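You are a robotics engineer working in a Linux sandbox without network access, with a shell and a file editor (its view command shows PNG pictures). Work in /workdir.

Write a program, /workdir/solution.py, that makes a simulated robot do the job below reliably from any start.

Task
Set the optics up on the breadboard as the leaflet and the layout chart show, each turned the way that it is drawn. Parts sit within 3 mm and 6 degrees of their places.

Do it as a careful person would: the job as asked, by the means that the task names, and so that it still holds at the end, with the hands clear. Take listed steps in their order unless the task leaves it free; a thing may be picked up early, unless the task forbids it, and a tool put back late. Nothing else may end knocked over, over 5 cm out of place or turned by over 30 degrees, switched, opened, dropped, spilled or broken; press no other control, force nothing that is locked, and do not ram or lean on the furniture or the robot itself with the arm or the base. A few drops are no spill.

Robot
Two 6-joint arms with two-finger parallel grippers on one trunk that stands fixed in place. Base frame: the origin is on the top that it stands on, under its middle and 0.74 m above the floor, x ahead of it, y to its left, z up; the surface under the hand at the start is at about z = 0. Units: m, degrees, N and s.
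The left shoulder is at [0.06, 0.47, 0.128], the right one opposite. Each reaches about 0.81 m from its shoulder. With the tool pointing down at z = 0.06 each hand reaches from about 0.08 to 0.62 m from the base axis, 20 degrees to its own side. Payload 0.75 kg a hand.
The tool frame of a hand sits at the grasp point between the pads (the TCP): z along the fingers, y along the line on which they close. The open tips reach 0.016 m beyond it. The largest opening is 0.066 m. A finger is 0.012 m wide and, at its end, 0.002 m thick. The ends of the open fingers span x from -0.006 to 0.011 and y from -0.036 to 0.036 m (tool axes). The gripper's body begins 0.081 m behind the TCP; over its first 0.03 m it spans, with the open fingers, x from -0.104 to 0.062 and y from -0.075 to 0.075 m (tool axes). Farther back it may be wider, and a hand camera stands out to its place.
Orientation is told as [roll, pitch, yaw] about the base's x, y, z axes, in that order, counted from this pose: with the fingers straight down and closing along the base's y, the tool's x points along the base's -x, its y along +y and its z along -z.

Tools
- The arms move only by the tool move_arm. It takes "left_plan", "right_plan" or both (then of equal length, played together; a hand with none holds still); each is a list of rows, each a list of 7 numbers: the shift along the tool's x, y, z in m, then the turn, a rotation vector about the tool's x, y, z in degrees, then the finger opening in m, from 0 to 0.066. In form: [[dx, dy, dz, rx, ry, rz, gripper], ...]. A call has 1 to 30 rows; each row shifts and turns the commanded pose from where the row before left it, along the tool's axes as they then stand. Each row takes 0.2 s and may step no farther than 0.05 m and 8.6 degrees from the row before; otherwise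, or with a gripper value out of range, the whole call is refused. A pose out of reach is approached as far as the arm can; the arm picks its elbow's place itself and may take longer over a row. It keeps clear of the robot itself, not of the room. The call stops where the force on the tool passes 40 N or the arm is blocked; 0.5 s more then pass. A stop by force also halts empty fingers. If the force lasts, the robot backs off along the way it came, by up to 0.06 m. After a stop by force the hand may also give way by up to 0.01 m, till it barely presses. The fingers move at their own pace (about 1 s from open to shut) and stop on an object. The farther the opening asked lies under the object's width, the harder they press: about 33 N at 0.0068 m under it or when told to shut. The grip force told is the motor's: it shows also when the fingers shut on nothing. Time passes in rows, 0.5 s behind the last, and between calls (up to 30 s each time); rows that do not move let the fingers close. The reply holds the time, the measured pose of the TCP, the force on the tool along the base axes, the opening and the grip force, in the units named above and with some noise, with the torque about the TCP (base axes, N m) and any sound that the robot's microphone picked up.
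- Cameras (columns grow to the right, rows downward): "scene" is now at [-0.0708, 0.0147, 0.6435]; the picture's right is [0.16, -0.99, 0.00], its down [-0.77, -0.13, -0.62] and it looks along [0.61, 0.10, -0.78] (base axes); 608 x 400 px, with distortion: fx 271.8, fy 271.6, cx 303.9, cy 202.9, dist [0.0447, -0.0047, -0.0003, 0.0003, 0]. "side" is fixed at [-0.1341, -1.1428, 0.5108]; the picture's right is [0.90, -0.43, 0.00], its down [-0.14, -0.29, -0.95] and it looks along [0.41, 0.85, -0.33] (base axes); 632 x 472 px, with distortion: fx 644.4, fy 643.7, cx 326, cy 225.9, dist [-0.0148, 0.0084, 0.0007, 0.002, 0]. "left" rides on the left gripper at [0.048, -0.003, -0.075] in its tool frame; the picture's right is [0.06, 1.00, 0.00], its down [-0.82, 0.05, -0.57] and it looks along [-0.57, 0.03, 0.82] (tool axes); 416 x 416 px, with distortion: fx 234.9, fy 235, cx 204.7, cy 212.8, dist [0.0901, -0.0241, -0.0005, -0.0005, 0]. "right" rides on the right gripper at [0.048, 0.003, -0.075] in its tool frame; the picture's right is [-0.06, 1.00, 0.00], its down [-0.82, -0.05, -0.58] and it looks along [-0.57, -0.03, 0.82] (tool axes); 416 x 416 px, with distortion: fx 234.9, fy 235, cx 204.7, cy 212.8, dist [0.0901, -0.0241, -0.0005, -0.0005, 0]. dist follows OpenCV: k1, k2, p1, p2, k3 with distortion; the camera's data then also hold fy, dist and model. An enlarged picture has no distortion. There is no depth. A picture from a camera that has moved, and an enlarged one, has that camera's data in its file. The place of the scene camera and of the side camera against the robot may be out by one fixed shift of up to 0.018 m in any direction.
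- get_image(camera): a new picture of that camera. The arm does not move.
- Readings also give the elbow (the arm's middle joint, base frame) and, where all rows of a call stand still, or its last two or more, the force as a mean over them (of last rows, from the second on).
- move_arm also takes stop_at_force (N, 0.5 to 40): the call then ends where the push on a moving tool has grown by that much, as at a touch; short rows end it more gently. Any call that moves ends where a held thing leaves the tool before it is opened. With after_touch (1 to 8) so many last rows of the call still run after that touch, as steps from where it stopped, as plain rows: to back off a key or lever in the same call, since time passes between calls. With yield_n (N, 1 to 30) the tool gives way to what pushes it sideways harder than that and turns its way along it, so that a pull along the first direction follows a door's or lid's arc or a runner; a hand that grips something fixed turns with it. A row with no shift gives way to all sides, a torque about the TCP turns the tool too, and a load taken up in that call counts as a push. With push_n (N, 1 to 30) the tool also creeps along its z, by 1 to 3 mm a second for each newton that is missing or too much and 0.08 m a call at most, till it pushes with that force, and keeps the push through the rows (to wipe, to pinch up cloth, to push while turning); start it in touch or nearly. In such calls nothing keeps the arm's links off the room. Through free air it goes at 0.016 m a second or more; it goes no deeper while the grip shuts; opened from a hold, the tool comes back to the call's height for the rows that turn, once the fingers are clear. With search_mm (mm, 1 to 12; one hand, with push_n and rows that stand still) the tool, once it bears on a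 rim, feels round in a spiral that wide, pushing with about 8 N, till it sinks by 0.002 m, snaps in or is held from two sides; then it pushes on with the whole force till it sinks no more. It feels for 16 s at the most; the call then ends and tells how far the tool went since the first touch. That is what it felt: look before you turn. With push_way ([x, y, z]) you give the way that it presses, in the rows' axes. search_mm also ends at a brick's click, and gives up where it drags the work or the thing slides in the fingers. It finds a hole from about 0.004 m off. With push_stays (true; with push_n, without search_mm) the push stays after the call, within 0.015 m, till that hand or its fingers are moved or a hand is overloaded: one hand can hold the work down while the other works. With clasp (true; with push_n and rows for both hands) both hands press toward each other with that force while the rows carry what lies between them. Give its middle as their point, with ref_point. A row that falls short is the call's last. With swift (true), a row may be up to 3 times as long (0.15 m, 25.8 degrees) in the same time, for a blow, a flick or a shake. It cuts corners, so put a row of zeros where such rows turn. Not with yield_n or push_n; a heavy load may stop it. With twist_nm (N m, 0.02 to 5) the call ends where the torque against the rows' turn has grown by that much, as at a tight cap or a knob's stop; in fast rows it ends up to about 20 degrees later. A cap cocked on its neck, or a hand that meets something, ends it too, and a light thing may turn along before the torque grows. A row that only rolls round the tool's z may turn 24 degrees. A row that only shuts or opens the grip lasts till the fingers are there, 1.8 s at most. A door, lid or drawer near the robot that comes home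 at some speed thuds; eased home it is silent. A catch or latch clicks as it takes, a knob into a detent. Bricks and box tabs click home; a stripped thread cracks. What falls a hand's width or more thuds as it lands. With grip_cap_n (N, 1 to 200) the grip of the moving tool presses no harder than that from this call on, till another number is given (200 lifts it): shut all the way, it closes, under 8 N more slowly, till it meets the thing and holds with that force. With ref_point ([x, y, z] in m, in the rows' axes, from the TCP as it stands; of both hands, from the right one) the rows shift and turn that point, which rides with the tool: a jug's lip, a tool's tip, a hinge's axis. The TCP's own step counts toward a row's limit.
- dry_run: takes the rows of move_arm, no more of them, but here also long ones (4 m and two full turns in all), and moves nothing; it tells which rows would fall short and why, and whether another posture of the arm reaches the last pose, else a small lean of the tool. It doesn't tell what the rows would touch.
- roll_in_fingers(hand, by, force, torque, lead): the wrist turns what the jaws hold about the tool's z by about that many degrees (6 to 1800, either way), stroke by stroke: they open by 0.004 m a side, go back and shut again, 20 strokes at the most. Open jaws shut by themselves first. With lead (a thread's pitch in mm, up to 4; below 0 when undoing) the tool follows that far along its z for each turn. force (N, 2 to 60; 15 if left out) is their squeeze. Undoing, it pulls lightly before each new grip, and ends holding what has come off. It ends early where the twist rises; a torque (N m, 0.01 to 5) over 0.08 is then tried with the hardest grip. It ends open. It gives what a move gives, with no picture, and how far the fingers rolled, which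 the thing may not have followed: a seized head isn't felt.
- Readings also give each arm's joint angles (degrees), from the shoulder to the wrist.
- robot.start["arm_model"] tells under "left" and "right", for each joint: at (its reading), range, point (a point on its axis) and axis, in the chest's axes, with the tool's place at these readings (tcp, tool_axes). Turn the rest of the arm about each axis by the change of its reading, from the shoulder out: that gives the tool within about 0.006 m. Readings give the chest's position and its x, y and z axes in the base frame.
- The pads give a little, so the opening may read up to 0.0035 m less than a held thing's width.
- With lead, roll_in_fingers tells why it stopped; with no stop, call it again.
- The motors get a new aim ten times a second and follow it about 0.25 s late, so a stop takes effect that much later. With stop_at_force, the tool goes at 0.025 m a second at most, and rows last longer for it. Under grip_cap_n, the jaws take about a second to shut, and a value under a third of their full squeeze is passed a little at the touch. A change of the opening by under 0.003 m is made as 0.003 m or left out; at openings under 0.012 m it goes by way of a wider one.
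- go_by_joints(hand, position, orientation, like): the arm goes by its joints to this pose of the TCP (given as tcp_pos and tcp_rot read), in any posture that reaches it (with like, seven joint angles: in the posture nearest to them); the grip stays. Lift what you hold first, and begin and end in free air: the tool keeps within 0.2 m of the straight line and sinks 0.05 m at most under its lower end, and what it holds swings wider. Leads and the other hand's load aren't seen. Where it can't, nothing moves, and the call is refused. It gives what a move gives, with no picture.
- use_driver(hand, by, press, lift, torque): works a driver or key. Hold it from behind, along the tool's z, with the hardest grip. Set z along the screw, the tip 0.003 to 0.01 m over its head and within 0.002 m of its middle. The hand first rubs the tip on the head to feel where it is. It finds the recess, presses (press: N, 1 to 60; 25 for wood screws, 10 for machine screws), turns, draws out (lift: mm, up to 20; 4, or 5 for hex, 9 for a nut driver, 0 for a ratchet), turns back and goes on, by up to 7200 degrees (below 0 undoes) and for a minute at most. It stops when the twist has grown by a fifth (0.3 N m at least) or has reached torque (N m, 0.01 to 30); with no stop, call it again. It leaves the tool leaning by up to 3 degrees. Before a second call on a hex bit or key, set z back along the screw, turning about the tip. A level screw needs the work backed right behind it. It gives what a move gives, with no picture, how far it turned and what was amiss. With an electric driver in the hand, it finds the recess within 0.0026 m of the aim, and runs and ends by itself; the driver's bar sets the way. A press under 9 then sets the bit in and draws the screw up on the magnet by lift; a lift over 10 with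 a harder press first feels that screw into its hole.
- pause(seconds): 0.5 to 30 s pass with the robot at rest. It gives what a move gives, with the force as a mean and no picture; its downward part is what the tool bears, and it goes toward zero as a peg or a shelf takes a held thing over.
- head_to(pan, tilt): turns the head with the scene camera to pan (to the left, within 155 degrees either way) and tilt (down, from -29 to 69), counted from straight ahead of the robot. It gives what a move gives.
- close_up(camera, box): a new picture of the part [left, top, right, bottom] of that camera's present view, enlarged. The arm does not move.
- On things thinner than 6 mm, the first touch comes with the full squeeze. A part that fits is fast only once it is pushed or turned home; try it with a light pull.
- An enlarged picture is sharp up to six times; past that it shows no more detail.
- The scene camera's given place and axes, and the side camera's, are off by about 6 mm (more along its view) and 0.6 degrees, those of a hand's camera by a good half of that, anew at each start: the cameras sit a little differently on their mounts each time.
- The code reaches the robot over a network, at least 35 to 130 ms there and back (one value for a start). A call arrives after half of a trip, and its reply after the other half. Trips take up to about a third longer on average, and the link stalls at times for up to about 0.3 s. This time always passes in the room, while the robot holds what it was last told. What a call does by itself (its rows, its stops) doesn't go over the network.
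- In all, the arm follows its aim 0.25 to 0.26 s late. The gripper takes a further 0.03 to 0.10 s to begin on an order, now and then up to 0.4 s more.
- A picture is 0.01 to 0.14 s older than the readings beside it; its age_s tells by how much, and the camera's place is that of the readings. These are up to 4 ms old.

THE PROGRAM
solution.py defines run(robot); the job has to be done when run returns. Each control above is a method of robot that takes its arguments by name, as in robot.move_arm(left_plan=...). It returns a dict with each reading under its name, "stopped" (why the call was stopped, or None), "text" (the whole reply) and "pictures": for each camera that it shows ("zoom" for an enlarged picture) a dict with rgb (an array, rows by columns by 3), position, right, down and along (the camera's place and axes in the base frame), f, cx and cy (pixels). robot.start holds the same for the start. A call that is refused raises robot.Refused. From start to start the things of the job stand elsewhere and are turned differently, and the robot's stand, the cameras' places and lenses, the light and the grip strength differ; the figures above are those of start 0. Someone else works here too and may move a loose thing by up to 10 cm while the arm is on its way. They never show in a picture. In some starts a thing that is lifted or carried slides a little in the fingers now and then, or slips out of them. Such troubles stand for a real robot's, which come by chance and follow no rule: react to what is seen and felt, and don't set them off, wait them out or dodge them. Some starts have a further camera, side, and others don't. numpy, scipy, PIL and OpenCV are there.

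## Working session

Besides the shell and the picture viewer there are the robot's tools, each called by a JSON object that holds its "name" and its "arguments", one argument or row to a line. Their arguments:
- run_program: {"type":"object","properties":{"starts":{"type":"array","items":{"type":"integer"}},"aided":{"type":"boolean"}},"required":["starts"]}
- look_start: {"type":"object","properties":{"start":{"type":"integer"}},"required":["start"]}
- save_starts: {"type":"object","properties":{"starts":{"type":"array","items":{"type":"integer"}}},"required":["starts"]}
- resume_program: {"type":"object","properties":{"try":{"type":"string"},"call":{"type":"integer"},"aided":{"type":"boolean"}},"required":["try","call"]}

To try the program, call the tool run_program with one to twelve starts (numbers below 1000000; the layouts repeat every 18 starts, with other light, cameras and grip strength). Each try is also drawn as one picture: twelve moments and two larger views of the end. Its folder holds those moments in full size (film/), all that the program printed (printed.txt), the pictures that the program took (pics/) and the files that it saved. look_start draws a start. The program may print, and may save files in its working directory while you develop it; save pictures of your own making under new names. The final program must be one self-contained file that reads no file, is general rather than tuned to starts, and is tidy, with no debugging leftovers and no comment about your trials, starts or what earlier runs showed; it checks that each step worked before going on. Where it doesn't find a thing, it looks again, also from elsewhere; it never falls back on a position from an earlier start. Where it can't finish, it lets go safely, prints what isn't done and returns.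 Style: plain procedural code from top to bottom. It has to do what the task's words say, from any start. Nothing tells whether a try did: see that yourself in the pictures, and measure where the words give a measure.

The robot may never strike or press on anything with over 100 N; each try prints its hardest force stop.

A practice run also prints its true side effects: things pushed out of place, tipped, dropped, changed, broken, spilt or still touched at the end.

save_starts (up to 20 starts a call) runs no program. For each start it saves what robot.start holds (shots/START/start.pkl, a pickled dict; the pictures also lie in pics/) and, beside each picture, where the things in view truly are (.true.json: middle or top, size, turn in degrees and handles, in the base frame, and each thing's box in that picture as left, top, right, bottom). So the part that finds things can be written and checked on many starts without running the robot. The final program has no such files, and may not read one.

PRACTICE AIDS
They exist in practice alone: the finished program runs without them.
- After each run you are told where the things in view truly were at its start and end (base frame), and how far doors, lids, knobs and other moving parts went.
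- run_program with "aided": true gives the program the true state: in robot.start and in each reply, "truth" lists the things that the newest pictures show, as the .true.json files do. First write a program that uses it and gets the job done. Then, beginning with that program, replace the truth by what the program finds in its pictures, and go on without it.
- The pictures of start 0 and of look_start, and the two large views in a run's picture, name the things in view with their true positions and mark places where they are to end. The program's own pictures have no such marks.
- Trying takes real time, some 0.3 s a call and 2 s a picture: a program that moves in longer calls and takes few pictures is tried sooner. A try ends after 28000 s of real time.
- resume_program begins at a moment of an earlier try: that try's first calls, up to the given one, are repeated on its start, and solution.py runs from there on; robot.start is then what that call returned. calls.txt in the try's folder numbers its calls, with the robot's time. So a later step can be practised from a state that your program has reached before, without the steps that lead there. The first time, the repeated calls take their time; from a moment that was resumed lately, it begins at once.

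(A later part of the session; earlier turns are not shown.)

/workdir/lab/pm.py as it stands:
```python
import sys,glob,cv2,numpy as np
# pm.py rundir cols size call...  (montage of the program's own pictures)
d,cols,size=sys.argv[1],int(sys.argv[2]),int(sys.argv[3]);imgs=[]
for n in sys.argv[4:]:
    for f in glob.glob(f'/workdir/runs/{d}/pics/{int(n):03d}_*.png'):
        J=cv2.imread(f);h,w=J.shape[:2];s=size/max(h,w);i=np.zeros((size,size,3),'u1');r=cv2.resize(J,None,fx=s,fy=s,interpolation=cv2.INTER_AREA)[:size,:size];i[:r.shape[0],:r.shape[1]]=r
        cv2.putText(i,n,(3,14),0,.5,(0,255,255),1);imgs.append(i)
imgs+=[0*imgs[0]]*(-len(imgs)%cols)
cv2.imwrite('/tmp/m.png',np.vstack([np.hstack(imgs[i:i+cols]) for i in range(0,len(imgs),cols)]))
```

View /workdir/runs/050_start511/film.png

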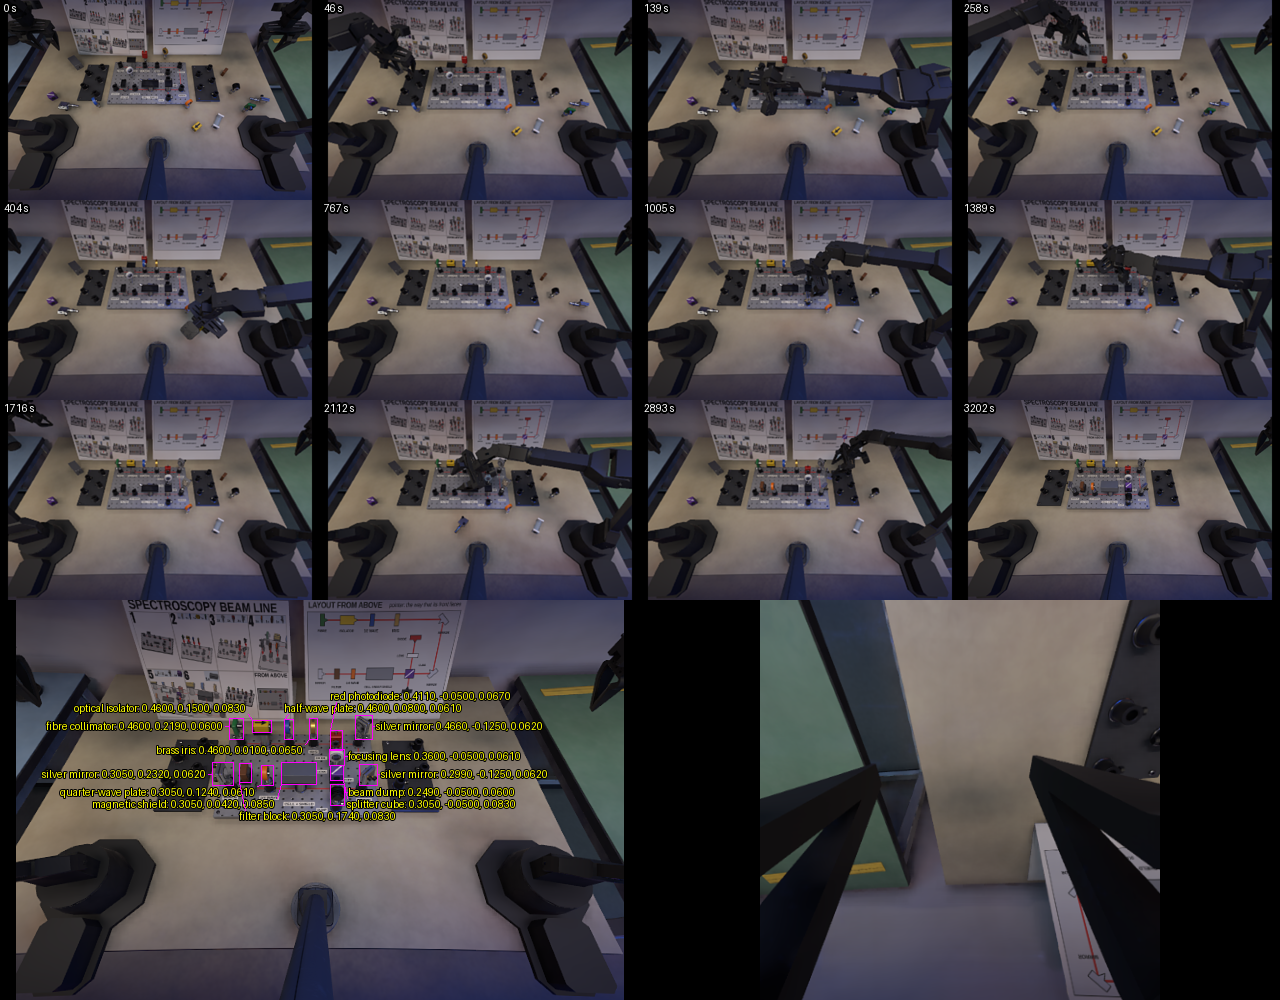

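```bash
cd /workdir; ls runs/050_start511/pics | grep png | awk -F_ '$1>=875 && $1<=935' | sort -n | tr '\n' ' '; echo; ls runs/050_start511/pics | grep png | awk -F_ '$1>=1160 && $1<=1275' | sort -n | tr '\n' ' '; echo;  cat src/h_survey.py
```

```text
878_zoom.png 879_zoom.png 886_zoom.png 887_zoom.png 888_zoom.png 889_zoom.png 890_zoom.png 891_zoom.png 892_zoom.png 893_zoom.png 894_zoom.png 895_zoom.png 896_zoom.png 897_zoom.png 898_zoom.png 899_zoom.png 900_zoom.png 901_zoom.png 902_zoom.png 903_zoom.png 904_zoom.png 905_zoom.png 906_zoom.png 907_zoom.png 908_zoom.png 909_zoom.png 910_zoom.png 914_zoom.png 917_zoom.png 920_zoom.png 923_zoom.png 928_zoom.png 931_zoom.png 934_zoom.png 
1161_zoom.png 1164_zoom.png 1167_zoom.png 1170_zoom.png 1173_zoom.png 1178_zoom.png 1182_zoom.png 1187_zoom.png 1190_zoom.png 1193_zoom.png 1196_zoom.png 1199_zoom.png 1203_zoom.png 1204_zoom.png 1205_zoom.png 1206_zoom.png 1207_zoom.png 1210_zoom.png 1214_zoom.png 1222_zoom.png 1226_zoom.png 1227_zoom.png 1237_zoom.png 1241_zoom.png 1242_zoom.png 1243_zoom.png 1244_zoom.png 1245_zoom.png 1246_zoom.png 1247_zoom.png 1248_zoom.png 1249_zoom.png 1250_zoom.png 1251_zoom.png 1252_zoom.png 1253_zoom.png 1254_zoom.png 1255_zoom.png 1256_zoom.png 1257_zoom.png 1258_zoom.png 1259_zoom.png 1260_zoom.png 1261_zoom.png 1262_zoom.png 1263_zoom.png 1264_zoom.png 1265_zoom.png 1268_zoom.png 1271_zoom.png 1274_zoom.png 
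from g_find import *


# ------------------------------------------------------------------------------- keeping track of the parts

def lost_kinds(rig):
    return [*dict.fromkeys(part['kind'] for part in rig['parts'] if part['T'] is None)]


def weigh(rig, thing, views):
    """Fits a part to several views at once, and scores it."""
    known = known_things(rig)
    prior = near(thing['T'], 0.005, 0.7, 10, 0.003) if upright(thing['T']) else near(thing['T'], 0.006, 8, 10, 0.006)
    thing = judge_resting(rig, fit(thing, views, known, np.geomspace(9, 1.5, 6), prior), views, known)
    return dict(thing, score=thing['score'] - 200 * (not stands_free(thing, known)))


def beyond_doubt(fits, views):
    """Whether the best fit is good, and clearly better than every different one."""
    best = fits[0]
    rivals = [thing['score'] for thing in fits if length(middle_of(thing) - middle_of(best)) < 0.03
              and (thing['kind'] != best['kind'] or mismatch(best['kind'], thing['T'], best['T']) > 0.012)]
    seen_enough = len(views) > 1 or (upright(best['T']) and best['kind'] != 'beam dump')
    clear = best['share'] > 0.55 or best['score'] > 140
    return seen_enough and clear and best['score'] > max([70, *np.multiply(rivals, 1.15)])


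def examine(rig, lead):
    """Takes a close look, from up to three sides, at what seems to be a part. A part found there becomes known."""
    point, views, fits = middle_of(lead), [], [lead]
    while len(views) < 3:
        view = look_at(rig, point, views)
        if view is None and any(earlier['camera'] == 'scene' for earlier in views):
            break
        if view is None:
            park_both(rig)
            view = scene_view(rig, point, 0.075)
        views.append(view)
        puzzled = len(views) > 1 and not convincing(fits[0])
        kinds = lost_kinds(rig) if puzzled else [fits[0]['kind']]
        fits = fits[:5] + search(rig, view, kinds, point[None, :2], 0.024, puzzled)[:6]
        fits = by_score(weigh(rig, thing, views) for thing in fits)
        fits[0] = orient(rig, fits[0], views, known_things(rig)) if fits[0]['score'] > 0 else fits[0]
        if beyond_doubt(fits, views) or (len(views) > 1 and fits[0]['share'] < 0.25):
            break
        if fits[0]['share'] > 0.3:
            point = middle_of(fits[0])
    TRACE('exam', views[-1], fits[0], known_things(rig), np.r_[middle_of(fits[0]), np.radians([len(views), fits[0]['T'][2, 2], lead['score']])])
    if convincing(fits[0]):
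        lost = [part for part in rig['parts'] if part['T'] is None and part['kind'] == fits[0]['kind']]
        regain(lost[0], fits[0]['T'])


def follow_leads(rig, leads, least):
    """Examines the best leads for each kind of part that is still missing."""
    tried = []
    for lead in leads:
        kind, point = lead['kind'], middle_of(lead)
        same = [middle_of(other) for other in tried if other['kind'] == kind]
        fresh = all(length(point - other) > 0.025 for other in same + [*map(middle_of, known_parts(rig))])
        if kind in lost_kinds(rig) and fresh and lead['score'] > least and len(same) < (5 if kind == 'mirror' else 2):
            tried.append(lead)
            examine(rig, lead)


def table_map(rig):
    """The whole table as the scene camera shows it with the arms out of the way."""
    park_both(rig)
    return from_above(table_views(rig), -TABLE - (0.04, 0.15), TABLE + (0.09, 0.15), 1600)


def survey(rig, view):
    """Finds the parts whose places are not known: in the map of the table, and then by looking round with the hands."""
    spots = table_spots(rig)
    vivid = [kind for kind in lost_kinds(rig) if vivid_paints(kind)]
    follow_leads(rig, search(rig, view, vivid, spots, 0.032), 15)
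    follow_leads(rig, search(rig, view, lost_kinds(rig), spots, 0.032), 25)
    places = lattice((0.1, -0.1, -0.3, 0.3), (-0.1, 0.1, -0.32, 0.32, -0.54, 0.54))
    lasts = np.reshape([part['last'][:2, 3] for part in rig['parts'] if part['T'] is None and 'last' in part], (-1, 2))
    for place in places[np.argsort(cdist(places, lasts).min(1, initial=9), kind='stable')]:
        nearby = spots[length(spots - place) < 0.17]
        wide = look_at(rig, np.r_[place, 0.06], radius=1.0) if lost_kinds(rig) and len(nearby) > 8 else None
        if wide is not None:
            follow_leads(rig, search(rig, wide, lost_kinds(rig), nearby, 0.032), 30)
    if lost_kinds(rig):
        follow_leads(rig, search(rig, view, lost_kinds(rig), spots, 0.032, True), 15)
    rig['unfound'] = lost_kinds(rig)


def most_central(views, part):
    return min(views, key=lambda view: length(project(view, middle_of(part)) - np.array(view['rgb'].shape[1::-1]) / 2))


def appearance(rig, part, view):
    """The colours of points on a part as the scene camera shows them; those out of sight are not numbers."""
    skin = part['model']['skin']
    ray = unit(carry(inverse(part['T']), eye_of(view)) - part['model']['centre'])
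    points = carry(part['T'], skin['at'] + MM * ray)[skin['normal'] @ ray > 0.2]
    colours = np.sqrt(sample(cv2.blur(view['rgb'], (3, 3)), project(view, points)[None])[0] / rig['white']['scene'])
    colours[~in_sight(view, points, [part, *known_things(rig, part)])] = np.nan
    return colours


def looks_changed(rig, part, view):
    before, part['mark'] = part['mark'], appearance(rig, part, view)
    change = [] if before is None else length(part['mark'] - before)
    if np.isfinite(change).sum() > 15 and np.nanmean(change) > 0.05: TRACE('change', part['kind'], round(np.nanmean(change), 3))
    return np.isfinite(change).sum() > 15 and np.nanmean(change) > 0.1


def looks_askew(rig, part, view):
    """Whether a part that was put in its place clearly shows outside it."""
    others = known_things(rig, part)
    seen = refine(rig, part, view, others)
    gain = seen['score'] - judge_resting(rig, part, [view], others)['score']
    TRACE('askew', part['kind'], gap(part['T'], seen['T']), round(seen['share'], 2), round(gain))
    return gain > 20 and not installed(seen)


def review(rig):
    """Checks that every part looks as it did before, and finds again those that don't."""
    park_both(rig)
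    wide = [scene_view(rig, np.array([0, y, 0.03]), 0.3) for y in (-0.38, 0, 0.38)]
    close = [scene_view(rig, np.array([0, y, 0.07]), 0.135) for y in (-0.09, 0.09)]
    doubtful = [part for part in known_parts(rig) if looks_changed(rig, part, most_central(wide, part))
                or (installed(part) and looks_askew(rig, part, most_central(close, part)))]
    for part in doubtful:
        lose(part, part['T'])
        examine(rig, body(part['kind'], part['last'], score=0))
    if doubtful and lost_kinds(rig):
        raise Mishap(f'the {lost_kinds(rig)[0]} is not where it was')
```

```bash
cd /workdir; python lab/pm.py 050_start511 5 300 878 879 914 917 920 923 1170 1173 1178 1182 1190 1210 1222 1226 1227 1237 1470 1475 1481 1495
```

```text
(no output)
```

View /tmp/m.png

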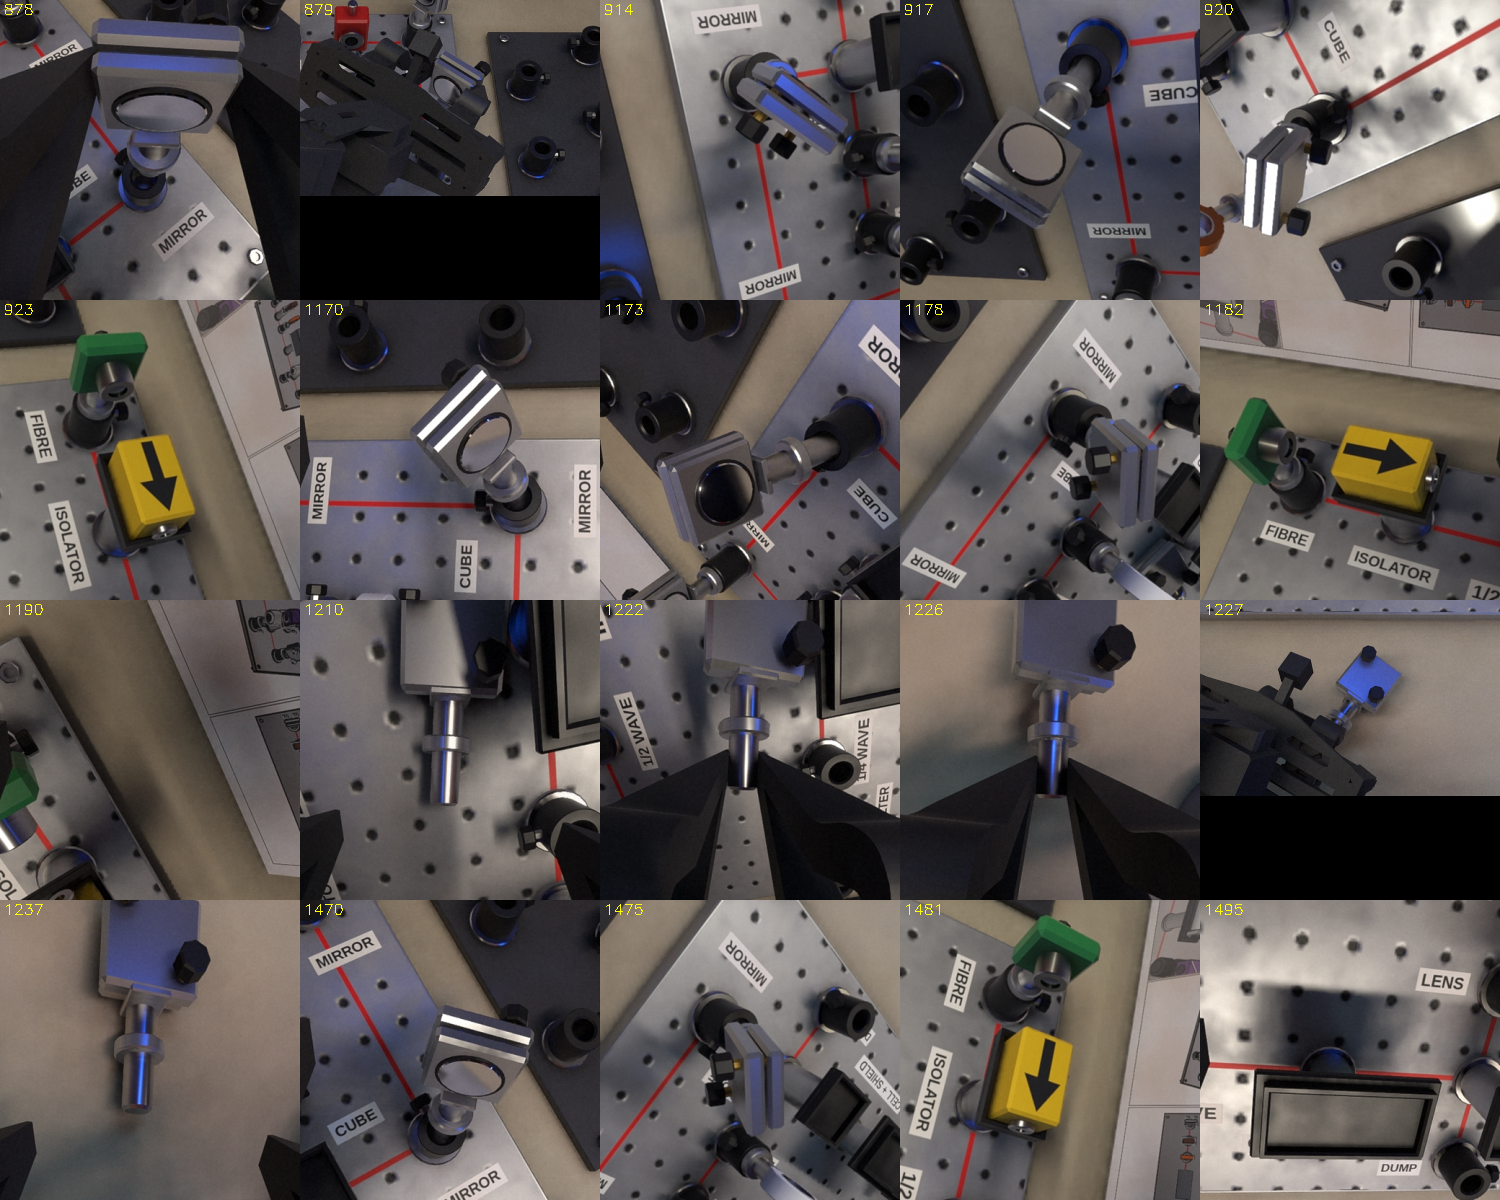

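```bash
cd /workdir; sed -n '1,300p' src/g_find.py
```

```text
from f_calibrate import *


# ---------------------------------------------------------------------------------------- finding the parts

# Paints against the board's white labels: hue (degrees), saturation, brightness (logarithm), each with its
# spread, and how much a match tells.
PAINTS = {
    'red': (2, 4, 0.7, 0.12, -0.6, 0.35, 1), 'orange': (22, 3.5, 0.74, 0.1, -0.3, 0.3, 1),
    'brass': (38, 3.5, 0.55, 0.1, -0.55, 0.35, 1), 'yellow': (45, 3.5, 0.69, 0.11, -0.35, 0.35, 1),
    'green': (141, 12, 0.48, 0.13, -0.9, 0.35, 1), 'blue': (226, 5, 0.66, 0.09, -0.55, 0.3, 1),
    'purple': (267, 6, 0.5, 0.1, -0.65, 0.4, 1), 'brown': (18, 6, 0.46, 0.08, -0.95, 0.35, 1),
    'black': (0, 999, 0.15, 0.3, -2.7, 0.6, 0.5), 'white': (0, 999, 0.06, 0.08, -0.05, 0.17, 0.5),
    'grey': (0, 999, 0.06, 0.05, -0.95, 0.22, 0.5), 'steel': (0, 999, 0.1, 0.15, -0.85, 0.22, 0.25),
    'bright': (0, 999, 0.1, 0.3, -0.55, 0.35, 1.25),
}
SLANTS = 8
TEMPLATE_WAYS = directions(300)


def white_level(views):
    """The colour that a camera gives to the board's white labels."""
    points = model_of('bench')['skin']['at'][model_of('bench')['skin']['paint'] == 'white']
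    colours = np.concatenate([sample(view['rgb'], project(view, points)[None])[0][inside(view, project(view, points))]
                              for view in views]).astype(float)
    return np.median(colours[colours.sum(1) >= np.percentile(colours.sum(1), 60)], axis=0)


def hues(rgb, white):
    """Hue, saturation and the logarithm of brightness."""
    hsv = cv2.cvtColor(((rgb + 4.0) / (white + 4.0)).astype('f4'), cv2.COLOR_RGB2HSV)
    return hsv[..., 0], hsv[..., 1], np.log(hsv[..., 2])


def paint_match(colours, paint):
    """From 0 to 1: how much the colours look like the paint."""
    if paint not in PAINTS:
        return np.zeros(colours[0].shape, 'f4')
    hue, hue_spread, saturation, saturation_spread, brightness, brightness_spread, _ = PAINTS[paint]
    off = ((((colours[0] - hue + 180) % 360 - 180) / hue_spread) ** 2
           + ((colours[1] - saturation) / saturation_spread) ** 2
           + ((colours[2] - brightness) / brightness_spread) ** 2)
    return 1 / (1 + (off / 5) ** 3)


def local_mean(image, sigma):
    small = cv2.resize(image, None, fx=0.25, fy=0.25, interpolation=cv2.INTER_AREA)
    return cv2.resize(cv2.GaussianBlur(small, (0, 0), sigma / 4), image.shape[::-1])


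def silhouette(view, things, paint):
    """Where the view shows the pieces of the things that have this paint."""
    mask = np.zeros(view['rgb'].shape[:2], 'u1')
    for thing in things:
        for piece in thing['model']['pieces']:
            if piece['paint'] == paint:
                corners = project(view, carry(thing['T'], piece['points'])).round().clip(-9999, 9999).astype('i4')
                cv2.fillConvexPoly(mask, cv2.convexHull(corners), 1)
    return mask


def slant_of(normals):
    return np.round(np.arctan2(normals[..., 1], normals[..., 0]) / np.pi * SLANTS).astype(int) % SLANTS


def coarse(scores):
    """A map of scores at half the size, in hundredths."""
    return (100 * scores[::2, ::2]).clip(-127, 127).astype('i1')


def evidence(rig, view, known):
    """Maps of the edges of each slant, and of each paint, that the known things don't account for.

    The view has one pixel to the millimetre; the maps have half of that.
    """
    gx, gy = slopes(view)
    explained = np.zeros((SLANTS, *gx.shape[:2]), 'u1')
    for thing in known:
        uv, normal = edge_pixels(thing, visible_edges(thing, view, []), view)
        explained[slant_of(normal), uv[:, 1].round().astype(int), uv[:, 0].round().astype(int)] = 1
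    colours = hues(cv2.blur(view['rgb'], (2, 2)), rig['white'][view['camera']])
    square, paint_maps, blank = np.ones((3, 3)), [], ~view['covered']
    for paint in PAINTS:
        match = paint_match(colours, paint)
        if paint != 'steel':
            used = silhouette(view, known, paint)
            same = cv2.morphologyEx((match > 0.15).astype('u1'), cv2.MORPH_CLOSE, np.ones((5, 5))) & used
            blank |= cv2.erode(same, square) > 0
            match *= 1 - 0.8 * cv2.dilate(used, square)
        paint_maps.append(coarse(PAINTS[paint][-1] * (match - local_mean(match, 30) - 0.3 * (1 - match))))
    edge_maps = []
    for slant, angle in enumerate(np.arange(SLANTS) * np.pi / SLANTS):
        across, sure = edge_strength(gx, gy, float(np.cos(angle)), float(np.sin(angle)))
        ridge = across > 1.04 * cv2.blur(across, (5, 5))
        used = cv2.dilate(explained[[slant - 1, slant, (slant + 1) % SLANTS]].max(0), square)
        there = cv2.GaussianBlur(cv2.dilate(sure * ridge * (1 - used) * ~blank, square), (0, 0), 0.7)
        chance = local_mean(there, 8).clip(0.15, 0.65)
        odds = there * np.log(0.7 / chance) + (1 - there) * (1 - used) * np.log(0.3 / (1 - chance))
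        edge_maps.append(coarse(odds / 2))
    maps = np.stack([*edge_maps, *paint_maps, 0 * edge_maps[0]]) * ~blank[::2, ::2]
    return dict(view, f=view['f'] / 2, c=view['c'] / 2, maps=maps)


@lru_cache(None)
def templates_of(kind):
    """For each direction of view: some edge points, mostly of the outline, and some painted points, with weights."""
    model, rows = model_of(kind), []
    edges, skin = model['edges'], model['skin']
    layer = np.array([SLANTS + [*PAINTS, paint].index(paint) for paint in skin['paint']])
    for way in TEMPLATE_WAYS:
        eye = model['centre'] + 0.6 * way
        k, facing = facing_edges(model, eye), skin['normal'] @ way
        j = np.flatnonzero(facing > 0.1)
        hidden = shadowed(model, np.r_[edges['at'][k] + edges['lift'][k], skin['at'][j] + MM * way], eye)
        k, j = k[~hidden[:len(k)]], j[~hidden[len(k):]]
        across, behind = np.cross(edges['way'][k], way), eye + 1.3 * (edges['at'][k] - eye)
        covered = [shadowed(model, behind + side * 0.002 * unit(across), eye) for side in (1, -1)]
        span = np.cumsum(edges['weight'][k] * length(across) * np.where(covered[0] & covered[1], 0.3, 1))
        area = np.cumsum(skin['weight'] * facing[j])
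        k = k[np.searchsorted(span, (np.arange(56) + 0.5) / 56 * span[-1])]
        j = j[np.searchsorted(area, (np.arange(28) + 0.5) / 28 * area[-1])]
        rows.append((edges['at'][k], edges['way'][k], span[-1] / 56, skin['at'][j], layer[j], area[-1] / 28))
    return [np.array(column) for column in zip(*rows)]


def scan(chart, kind, poses, reach):
    """Slides each pose level over the evidence, by up to so many cells. Returns the best scores and their poses."""
    centre, M = model_of(kind)['centre'], inverse(chart['T']) @ poses
    way = ((inverse(M)[:, :3, 3] - centre) @ TEMPLATE_WAYS.T).argmax(1)
    edge_at, edge_way, edge_weight, skin_at, layer, skin_weight = [column[way] for column in templates_of(kind)]
    uv, normal = edge_normals(chart, carry(M, edge_at), edge_way @ np.swapaxes(M[:, :3, :3], 1, 2))
    uv = np.concatenate([uv, pixels(chart, carry(M, skin_at))], 1).round().astype(int) - reach
    layer, side, split = np.c_[slant_of(normal), layer], 2 * reach + 1, normal.shape[1]
    windows = np.lib.stride_tricks.sliding_window_view(chart['maps'], (side, side), (1, 2))
    u, v = uv[..., 0].clip(0, windows.shape[2] - 1), uv[..., 1].clip(0, windows.shape[1] - 1)
    scores, slides = np.zeros(len(poses)), np.zeros((len(poses), 2))
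    for i in range(len(poses)):
        values = windows[layer[i], v[i], u[i]]
        total = (values[:split].sum(0, dtype='i2') * np.float32(edge_weight[i])
                 + values[split:].sum(0, dtype='i2') * np.float32(skin_weight[i] / 6))
        best = total.argmax()
        scores[i], slides[i] = total.flat[best] / 100, (best % side - reach, best // side - reach)
    middles = carry(poses, centre)
    rays = np.c_[(project(chart, middles) + slides - chart['c']) / chart['f'], np.ones(len(poses))]
    rays = rays @ chart['T'][:3, :3].T
    moved = eye_of(chart) + rays * ((middles - eye_of(chart)) / rays)[:, 2:]
    return scores, shift(*(moved - middles).T) @ poses


def mismatch(kind, poses, T):
    """How far a part at each of the poses is from looking like the part at T."""
    probes = model_of(kind)['centre'] + 0.02 * np.r_[np.eye(3), -np.eye(3)]
    return np.min([length(carry(poses, probes) - carry(twin, probes)).max(-1) for twin in look_alikes(kind, T)], 0)


def best_distinct(kind, scores, poses, count, apart=0.012):
    """The best-scoring poses that differ from one another."""
    scores, chosen = scores.copy(), []
    while len(chosen) < count and np.isfinite(scores).any():
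        chosen.append(scores.argmax())
        scores[mismatch(kind, poses, poses[chosen[-1]]) < apart] = -np.inf
    return chosen


def grounded(kind, T, eye):
    """The part slid along the line of sight till it rests on the bench."""
    ray = unit(carry(T, model_of(kind)['centre']) - eye)
    slides = np.arange(-0.04, 0.03, 0.001)
    poses = shift(*(slides[:, None] * ray / -ray[2]).T) @ T
    points = carry(poses, outline_of(kind))
    room = np.minimum(distance(model_of('bench'), points) + MM, points[..., 2] - plate_height(points)).min(1)
    return poses[(-5 * room.clip(None, 0) - slides).argmin()]


def near(T, place=0.003, lean=4.0, facing=6.0, height=None):
    """A prior for a fit: the thing is at T, give or take so many metres and degrees."""
    doubt = np.r_[place, place, height or place, np.radians([lean, lean, facing])]
    axes = np.kron(np.eye(2), T[:3, :3])
    return T, axes.T @ np.diag(4 / doubt ** 2) @ axes


def upright(T):
    return T[..., 2, 2] > 0.995


def shown_edges(thing, view, others, tolerance):
    """A thing's visible edge points, each with its place and slant in the picture, its length and whether it shows."""
    k, edges = visible_edges(thing, view, others), thing['model']['edges']
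    if not len(k):
        return np.zeros((0, 3)), np.zeros((0, 4)), np.zeros(0), np.zeros(0)
    points, (uv, normal) = carry(thing['T'], edges['at'][k]), edge_pixels(thing, k, view)
    reach = max(1.0, tolerance * pixels_per_metre(view, points.mean(0)))
    miss, sure = find_edges(view, uv, normal, reach)
    lengths = edges['weight'][k] * length(np.cross(edges['way'][k] @ thing['T'][:3, :3].T, unit(points - eye_of(view))))
    slant = np.c_[normal[:, 0] ** 2 - normal[:, 1] ** 2, 2 * normal[:, 0] * normal[:, 1]]
    return points, np.c_[uv, slant], lengths, sure * (np.abs(miss) < reach)


def paint_score(rig, thing, view, others):
    skin, ray = thing['model']['skin'], unit(carry(inverse(thing['T']), eye_of(view)) - thing['model']['centre'])
    j = np.flatnonzero(skin['normal'] @ ray > 0.2)
    j = j[in_sight(view, carry(thing['T'], skin['at'][j] + MM * ray), [thing, *others])]
    if not len(j):
        return 0.0
    rgb = sample(view['rgb'], project(view, carry(thing['T'], skin['at'][j]))[None])
    colours, area = hues(rgb, rig['white'][view['camera']]), skin['weight'] * (skin['normal'][j] @ ray)
    score = sum(PAINTS[paint][-1] * (area * (skin['paint'][j] == paint)) @ (paint_match(colours, paint)[0] - 0.5)
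                for paint in PAINTS if paint in skin['paint'][j]) / 6
    return np.clip(score, -np.inf if vivid_paints(thing['kind']) else -20, 60)


def judge(rig, thing, view, others):
    """Scores a thing by the edges that show, less those that don't, and by its paint; also tells what share shows.

    Edges that the bench has anyway tell nothing, and those of the bench that it ought to hide speak against it.
    """
    if 'bench' not in view:
        view['bench'] = shown_edges(rig['fixtures'][0], view, [], 0.001)
    _, spots, lengths, shows = shown_edges(thing, view, others, 0.0005)
    scale = pixels_per_metre(view, middle_of(thing))
    close = length(view['bench'][1][:, :2] - project(view, middle_of(thing))) < 1.2 * thing['model']['radius'] * scale
    behind, bench_spots, bench_lengths, bench_shows = [column[close] for column in view['bench']]
    units = np.repeat((1 / scale, 0.003), 2)
    same = cdist(spots * units, bench_spots * units) < 0.0018
    back, new = inverse(thing['T']), lengths * ~same.any(1)
    covered = shadowed(thing['model'], carry(back, behind), carry(back, eye_of(view))) & ~same.any(0)
    through = max(0, (bench_lengths * covered) @ (bench_shows - 0.35))
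    return dict(thing, score=new @ (shows - 0.3) - through + paint_score(rig, thing, view, others),
                share=new @ shows / (new.sum() + 20))


def judge_resting(rig, thing, views, others):
    """Scores a resting part in views that may disagree slightly; one that has tipped over needs more proof."""
    reaches, prior = (3, 2, 1.5) * (len(views) > 1), near(thing['T'], 0.001, 1, 1)
    verdicts = [judge(rig, fit(thing, [view], others, reaches, prior), view, others) for view in views]
    score, share = np.mean([(verdict['score'], verdict['share']) for verdict in verdicts], axis=0)
    usual = thing['kind'] == 'mirror' or upright(thing['T'])
    return dict(thing, share=share, score=score if usual else score - 0.15 * abs(score) - 10)


def refine(rig, thing, view, others, reach=0.004):
    """Fits a resting part in one view, and scores it."""
    T = righted(thing['kind'], thing['T'])
    reaches = np.geomspace(max(2, reach * pixels_per_metre(view, middle_of(thing))), 1.5, 6)
    prior = near(T, 0.005, 0.5, 10, 0.002) if upright(T) else near(T, 0.006, 8, 10, 0.004)
    return judge_resting(rig, fit(dict(thing, T=T), [view], others, reaches, prior), [view], others)


def polish(rig, thing, view, others, rounds=12):
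    """Fits again from the part turned about and from nearby poses, since parallel edges can mislead a fit."""
    random, centre = np.random.default_rng(0), shift(*thing['model']['centre'])
    sizes = (0.0015, 0.0015, 0, 0, 0, 0.07) if upright(thing['T']) else (0.0015, 0.0015, 0.0015, 0.06, 0.06, 0.1)
    steps = [turn('z', 180)] * (thing['kind'] in POSTED and thing['kind'] not in TWO_FACED)
    for step in steps + [centre @ nudge(random.normal(0, sizes)) @ inverse(centre) for _ in range(rounds)]:
        other = refine(rig, dict(thing, T=thing['T'] @ step), view, others, 0.002)
        thing = max(thing, other, key=lambda candidate: candidate['score'])
    return thing


def orient(rig, thing, views, others):
    """Turns a part's marks, or its post, the way that the views show. Marks that are missed may be underneath."""
    if thing['kind'] in FOUR_SIDED or (thing['kind'] in POSTED and upright(thing['T'])):
        return thing
    rolled = [dict(thing, T=T) for T in thing['T'] @ rolls_of(thing['kind'])]
    if thing['kind'] in POSTED:
        rolled[1:] = [fit(other, views, others, (6, 4, 3, 2, 1.5, 1.5), near(other['T'], 0.004, 6, 6))
                      for other in rolled[1:]]
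    scores = [sum(judge(rig, other, view, others)['score'] for view in views) - 4 * other['T'][2, 2]
              for other in rolled]
    return judge_resting(rig, rolled[np.argmax(scores) if max(scores) > scores[0] + 20 else 0], views, others)


@lru_cache(None)
def likely_poses(kind, thorough):
    """The ways in which a part may lie about: at rest on a flat top or, if thorough, also leaning on something."""
    ways, others = resting_ways(kind), directions(90)
    if kind in POSTED:
        ways, others = ways[ways[:, 2] > -0.5], others[np.abs(others[:, 2] + 0.1) < 0.8]
    elif kind in FOUR_SIDED:
        ways = ways[(ways[:, 2] > 0.9) | (ways[:, 0] > 0.9)]
    poses = rested(kind, np.r_[ways, others] if thorough else ways, np.arange(0, 360, 12))
    return poses[best_distinct(kind, -np.arange(len(poses), dtype=float), poses, len(poses), 0.003)]


@lru_cache(None)
def vivid_paints(kind):
    paints = list(model_of(kind)['skin']['paint'])
    return [paint for paint in PAINTS if PAINTS[paint][1] < 90 and paints.count(paint) > 60]


def promising(chart, kind, point):
    """Whether there are enough unexplained edges, and enough of the part's colour, near the point."""
    u, v = project(chart, point).astype(int)
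    maps = chart['maps'][:, max(0, v - 30):v + 30, max(0, u - 30):u + 30]
    coloured = all((maps[SLANTS + [*PAINTS].index(paint)] > 15).sum() > 25 for paint in vivid_paints(kind))
    return coloured and (maps[:SLANTS] > 20).sum() > 60


def rocked(kind, T, degrees):
    """The pose turned a little every way about the part's middle; an upright part only turns about the vertical."""
```

```bash
cd /workdir; cmp solution.py lab/solution_v5.py && echo same; wc -l solution.py; ls; ls src lab | head -80
```

```text
same
2483 solution.py
dev
lab
mont.py
pics
runs
shots
solution.py
src
start0
lab:
__pycache__
body.py
build.py
data.py
ds.py
ds1.py
ds2.py
e2.py
e3.py
e4.py
e5.py
e6.py
e7.py
e8.py
easel.py
ed.py
g1.py
g2.py
g3.py
g4.py
gt.py
gt0.pkl
gt1.pkl
gt2.pkl
gt3.pkl
gt4.pkl
gt5.pkl
gt6.pkl
gt7.pkl
gt8.pkl
gt9.pkl
harness.py
jam.py
l.sh
m.py
mem.py
ov.py
p1.py
p2.py
pm.py
r.py
refit.py
resume.sh
retry.py
s1.py
s10.py
s11.py
s12.py
s13.py
s2.py
s3.py
s4.py
s5.py
s6.py
s7.py
s8.py
s9.py
solution_v1.py
solution_v2.py
solution_v3.py
solution_v4.py
solution_v5.py
t1.py
t2.py
t3.py
t4.py
wrapper.py

src:
__pycache__
a_geo.py
b_shapes.py
c_models.py
d_arm.py
e_vision.py
f_calibrate.py
g_find.py
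h_survey.py
i_plan.py
```

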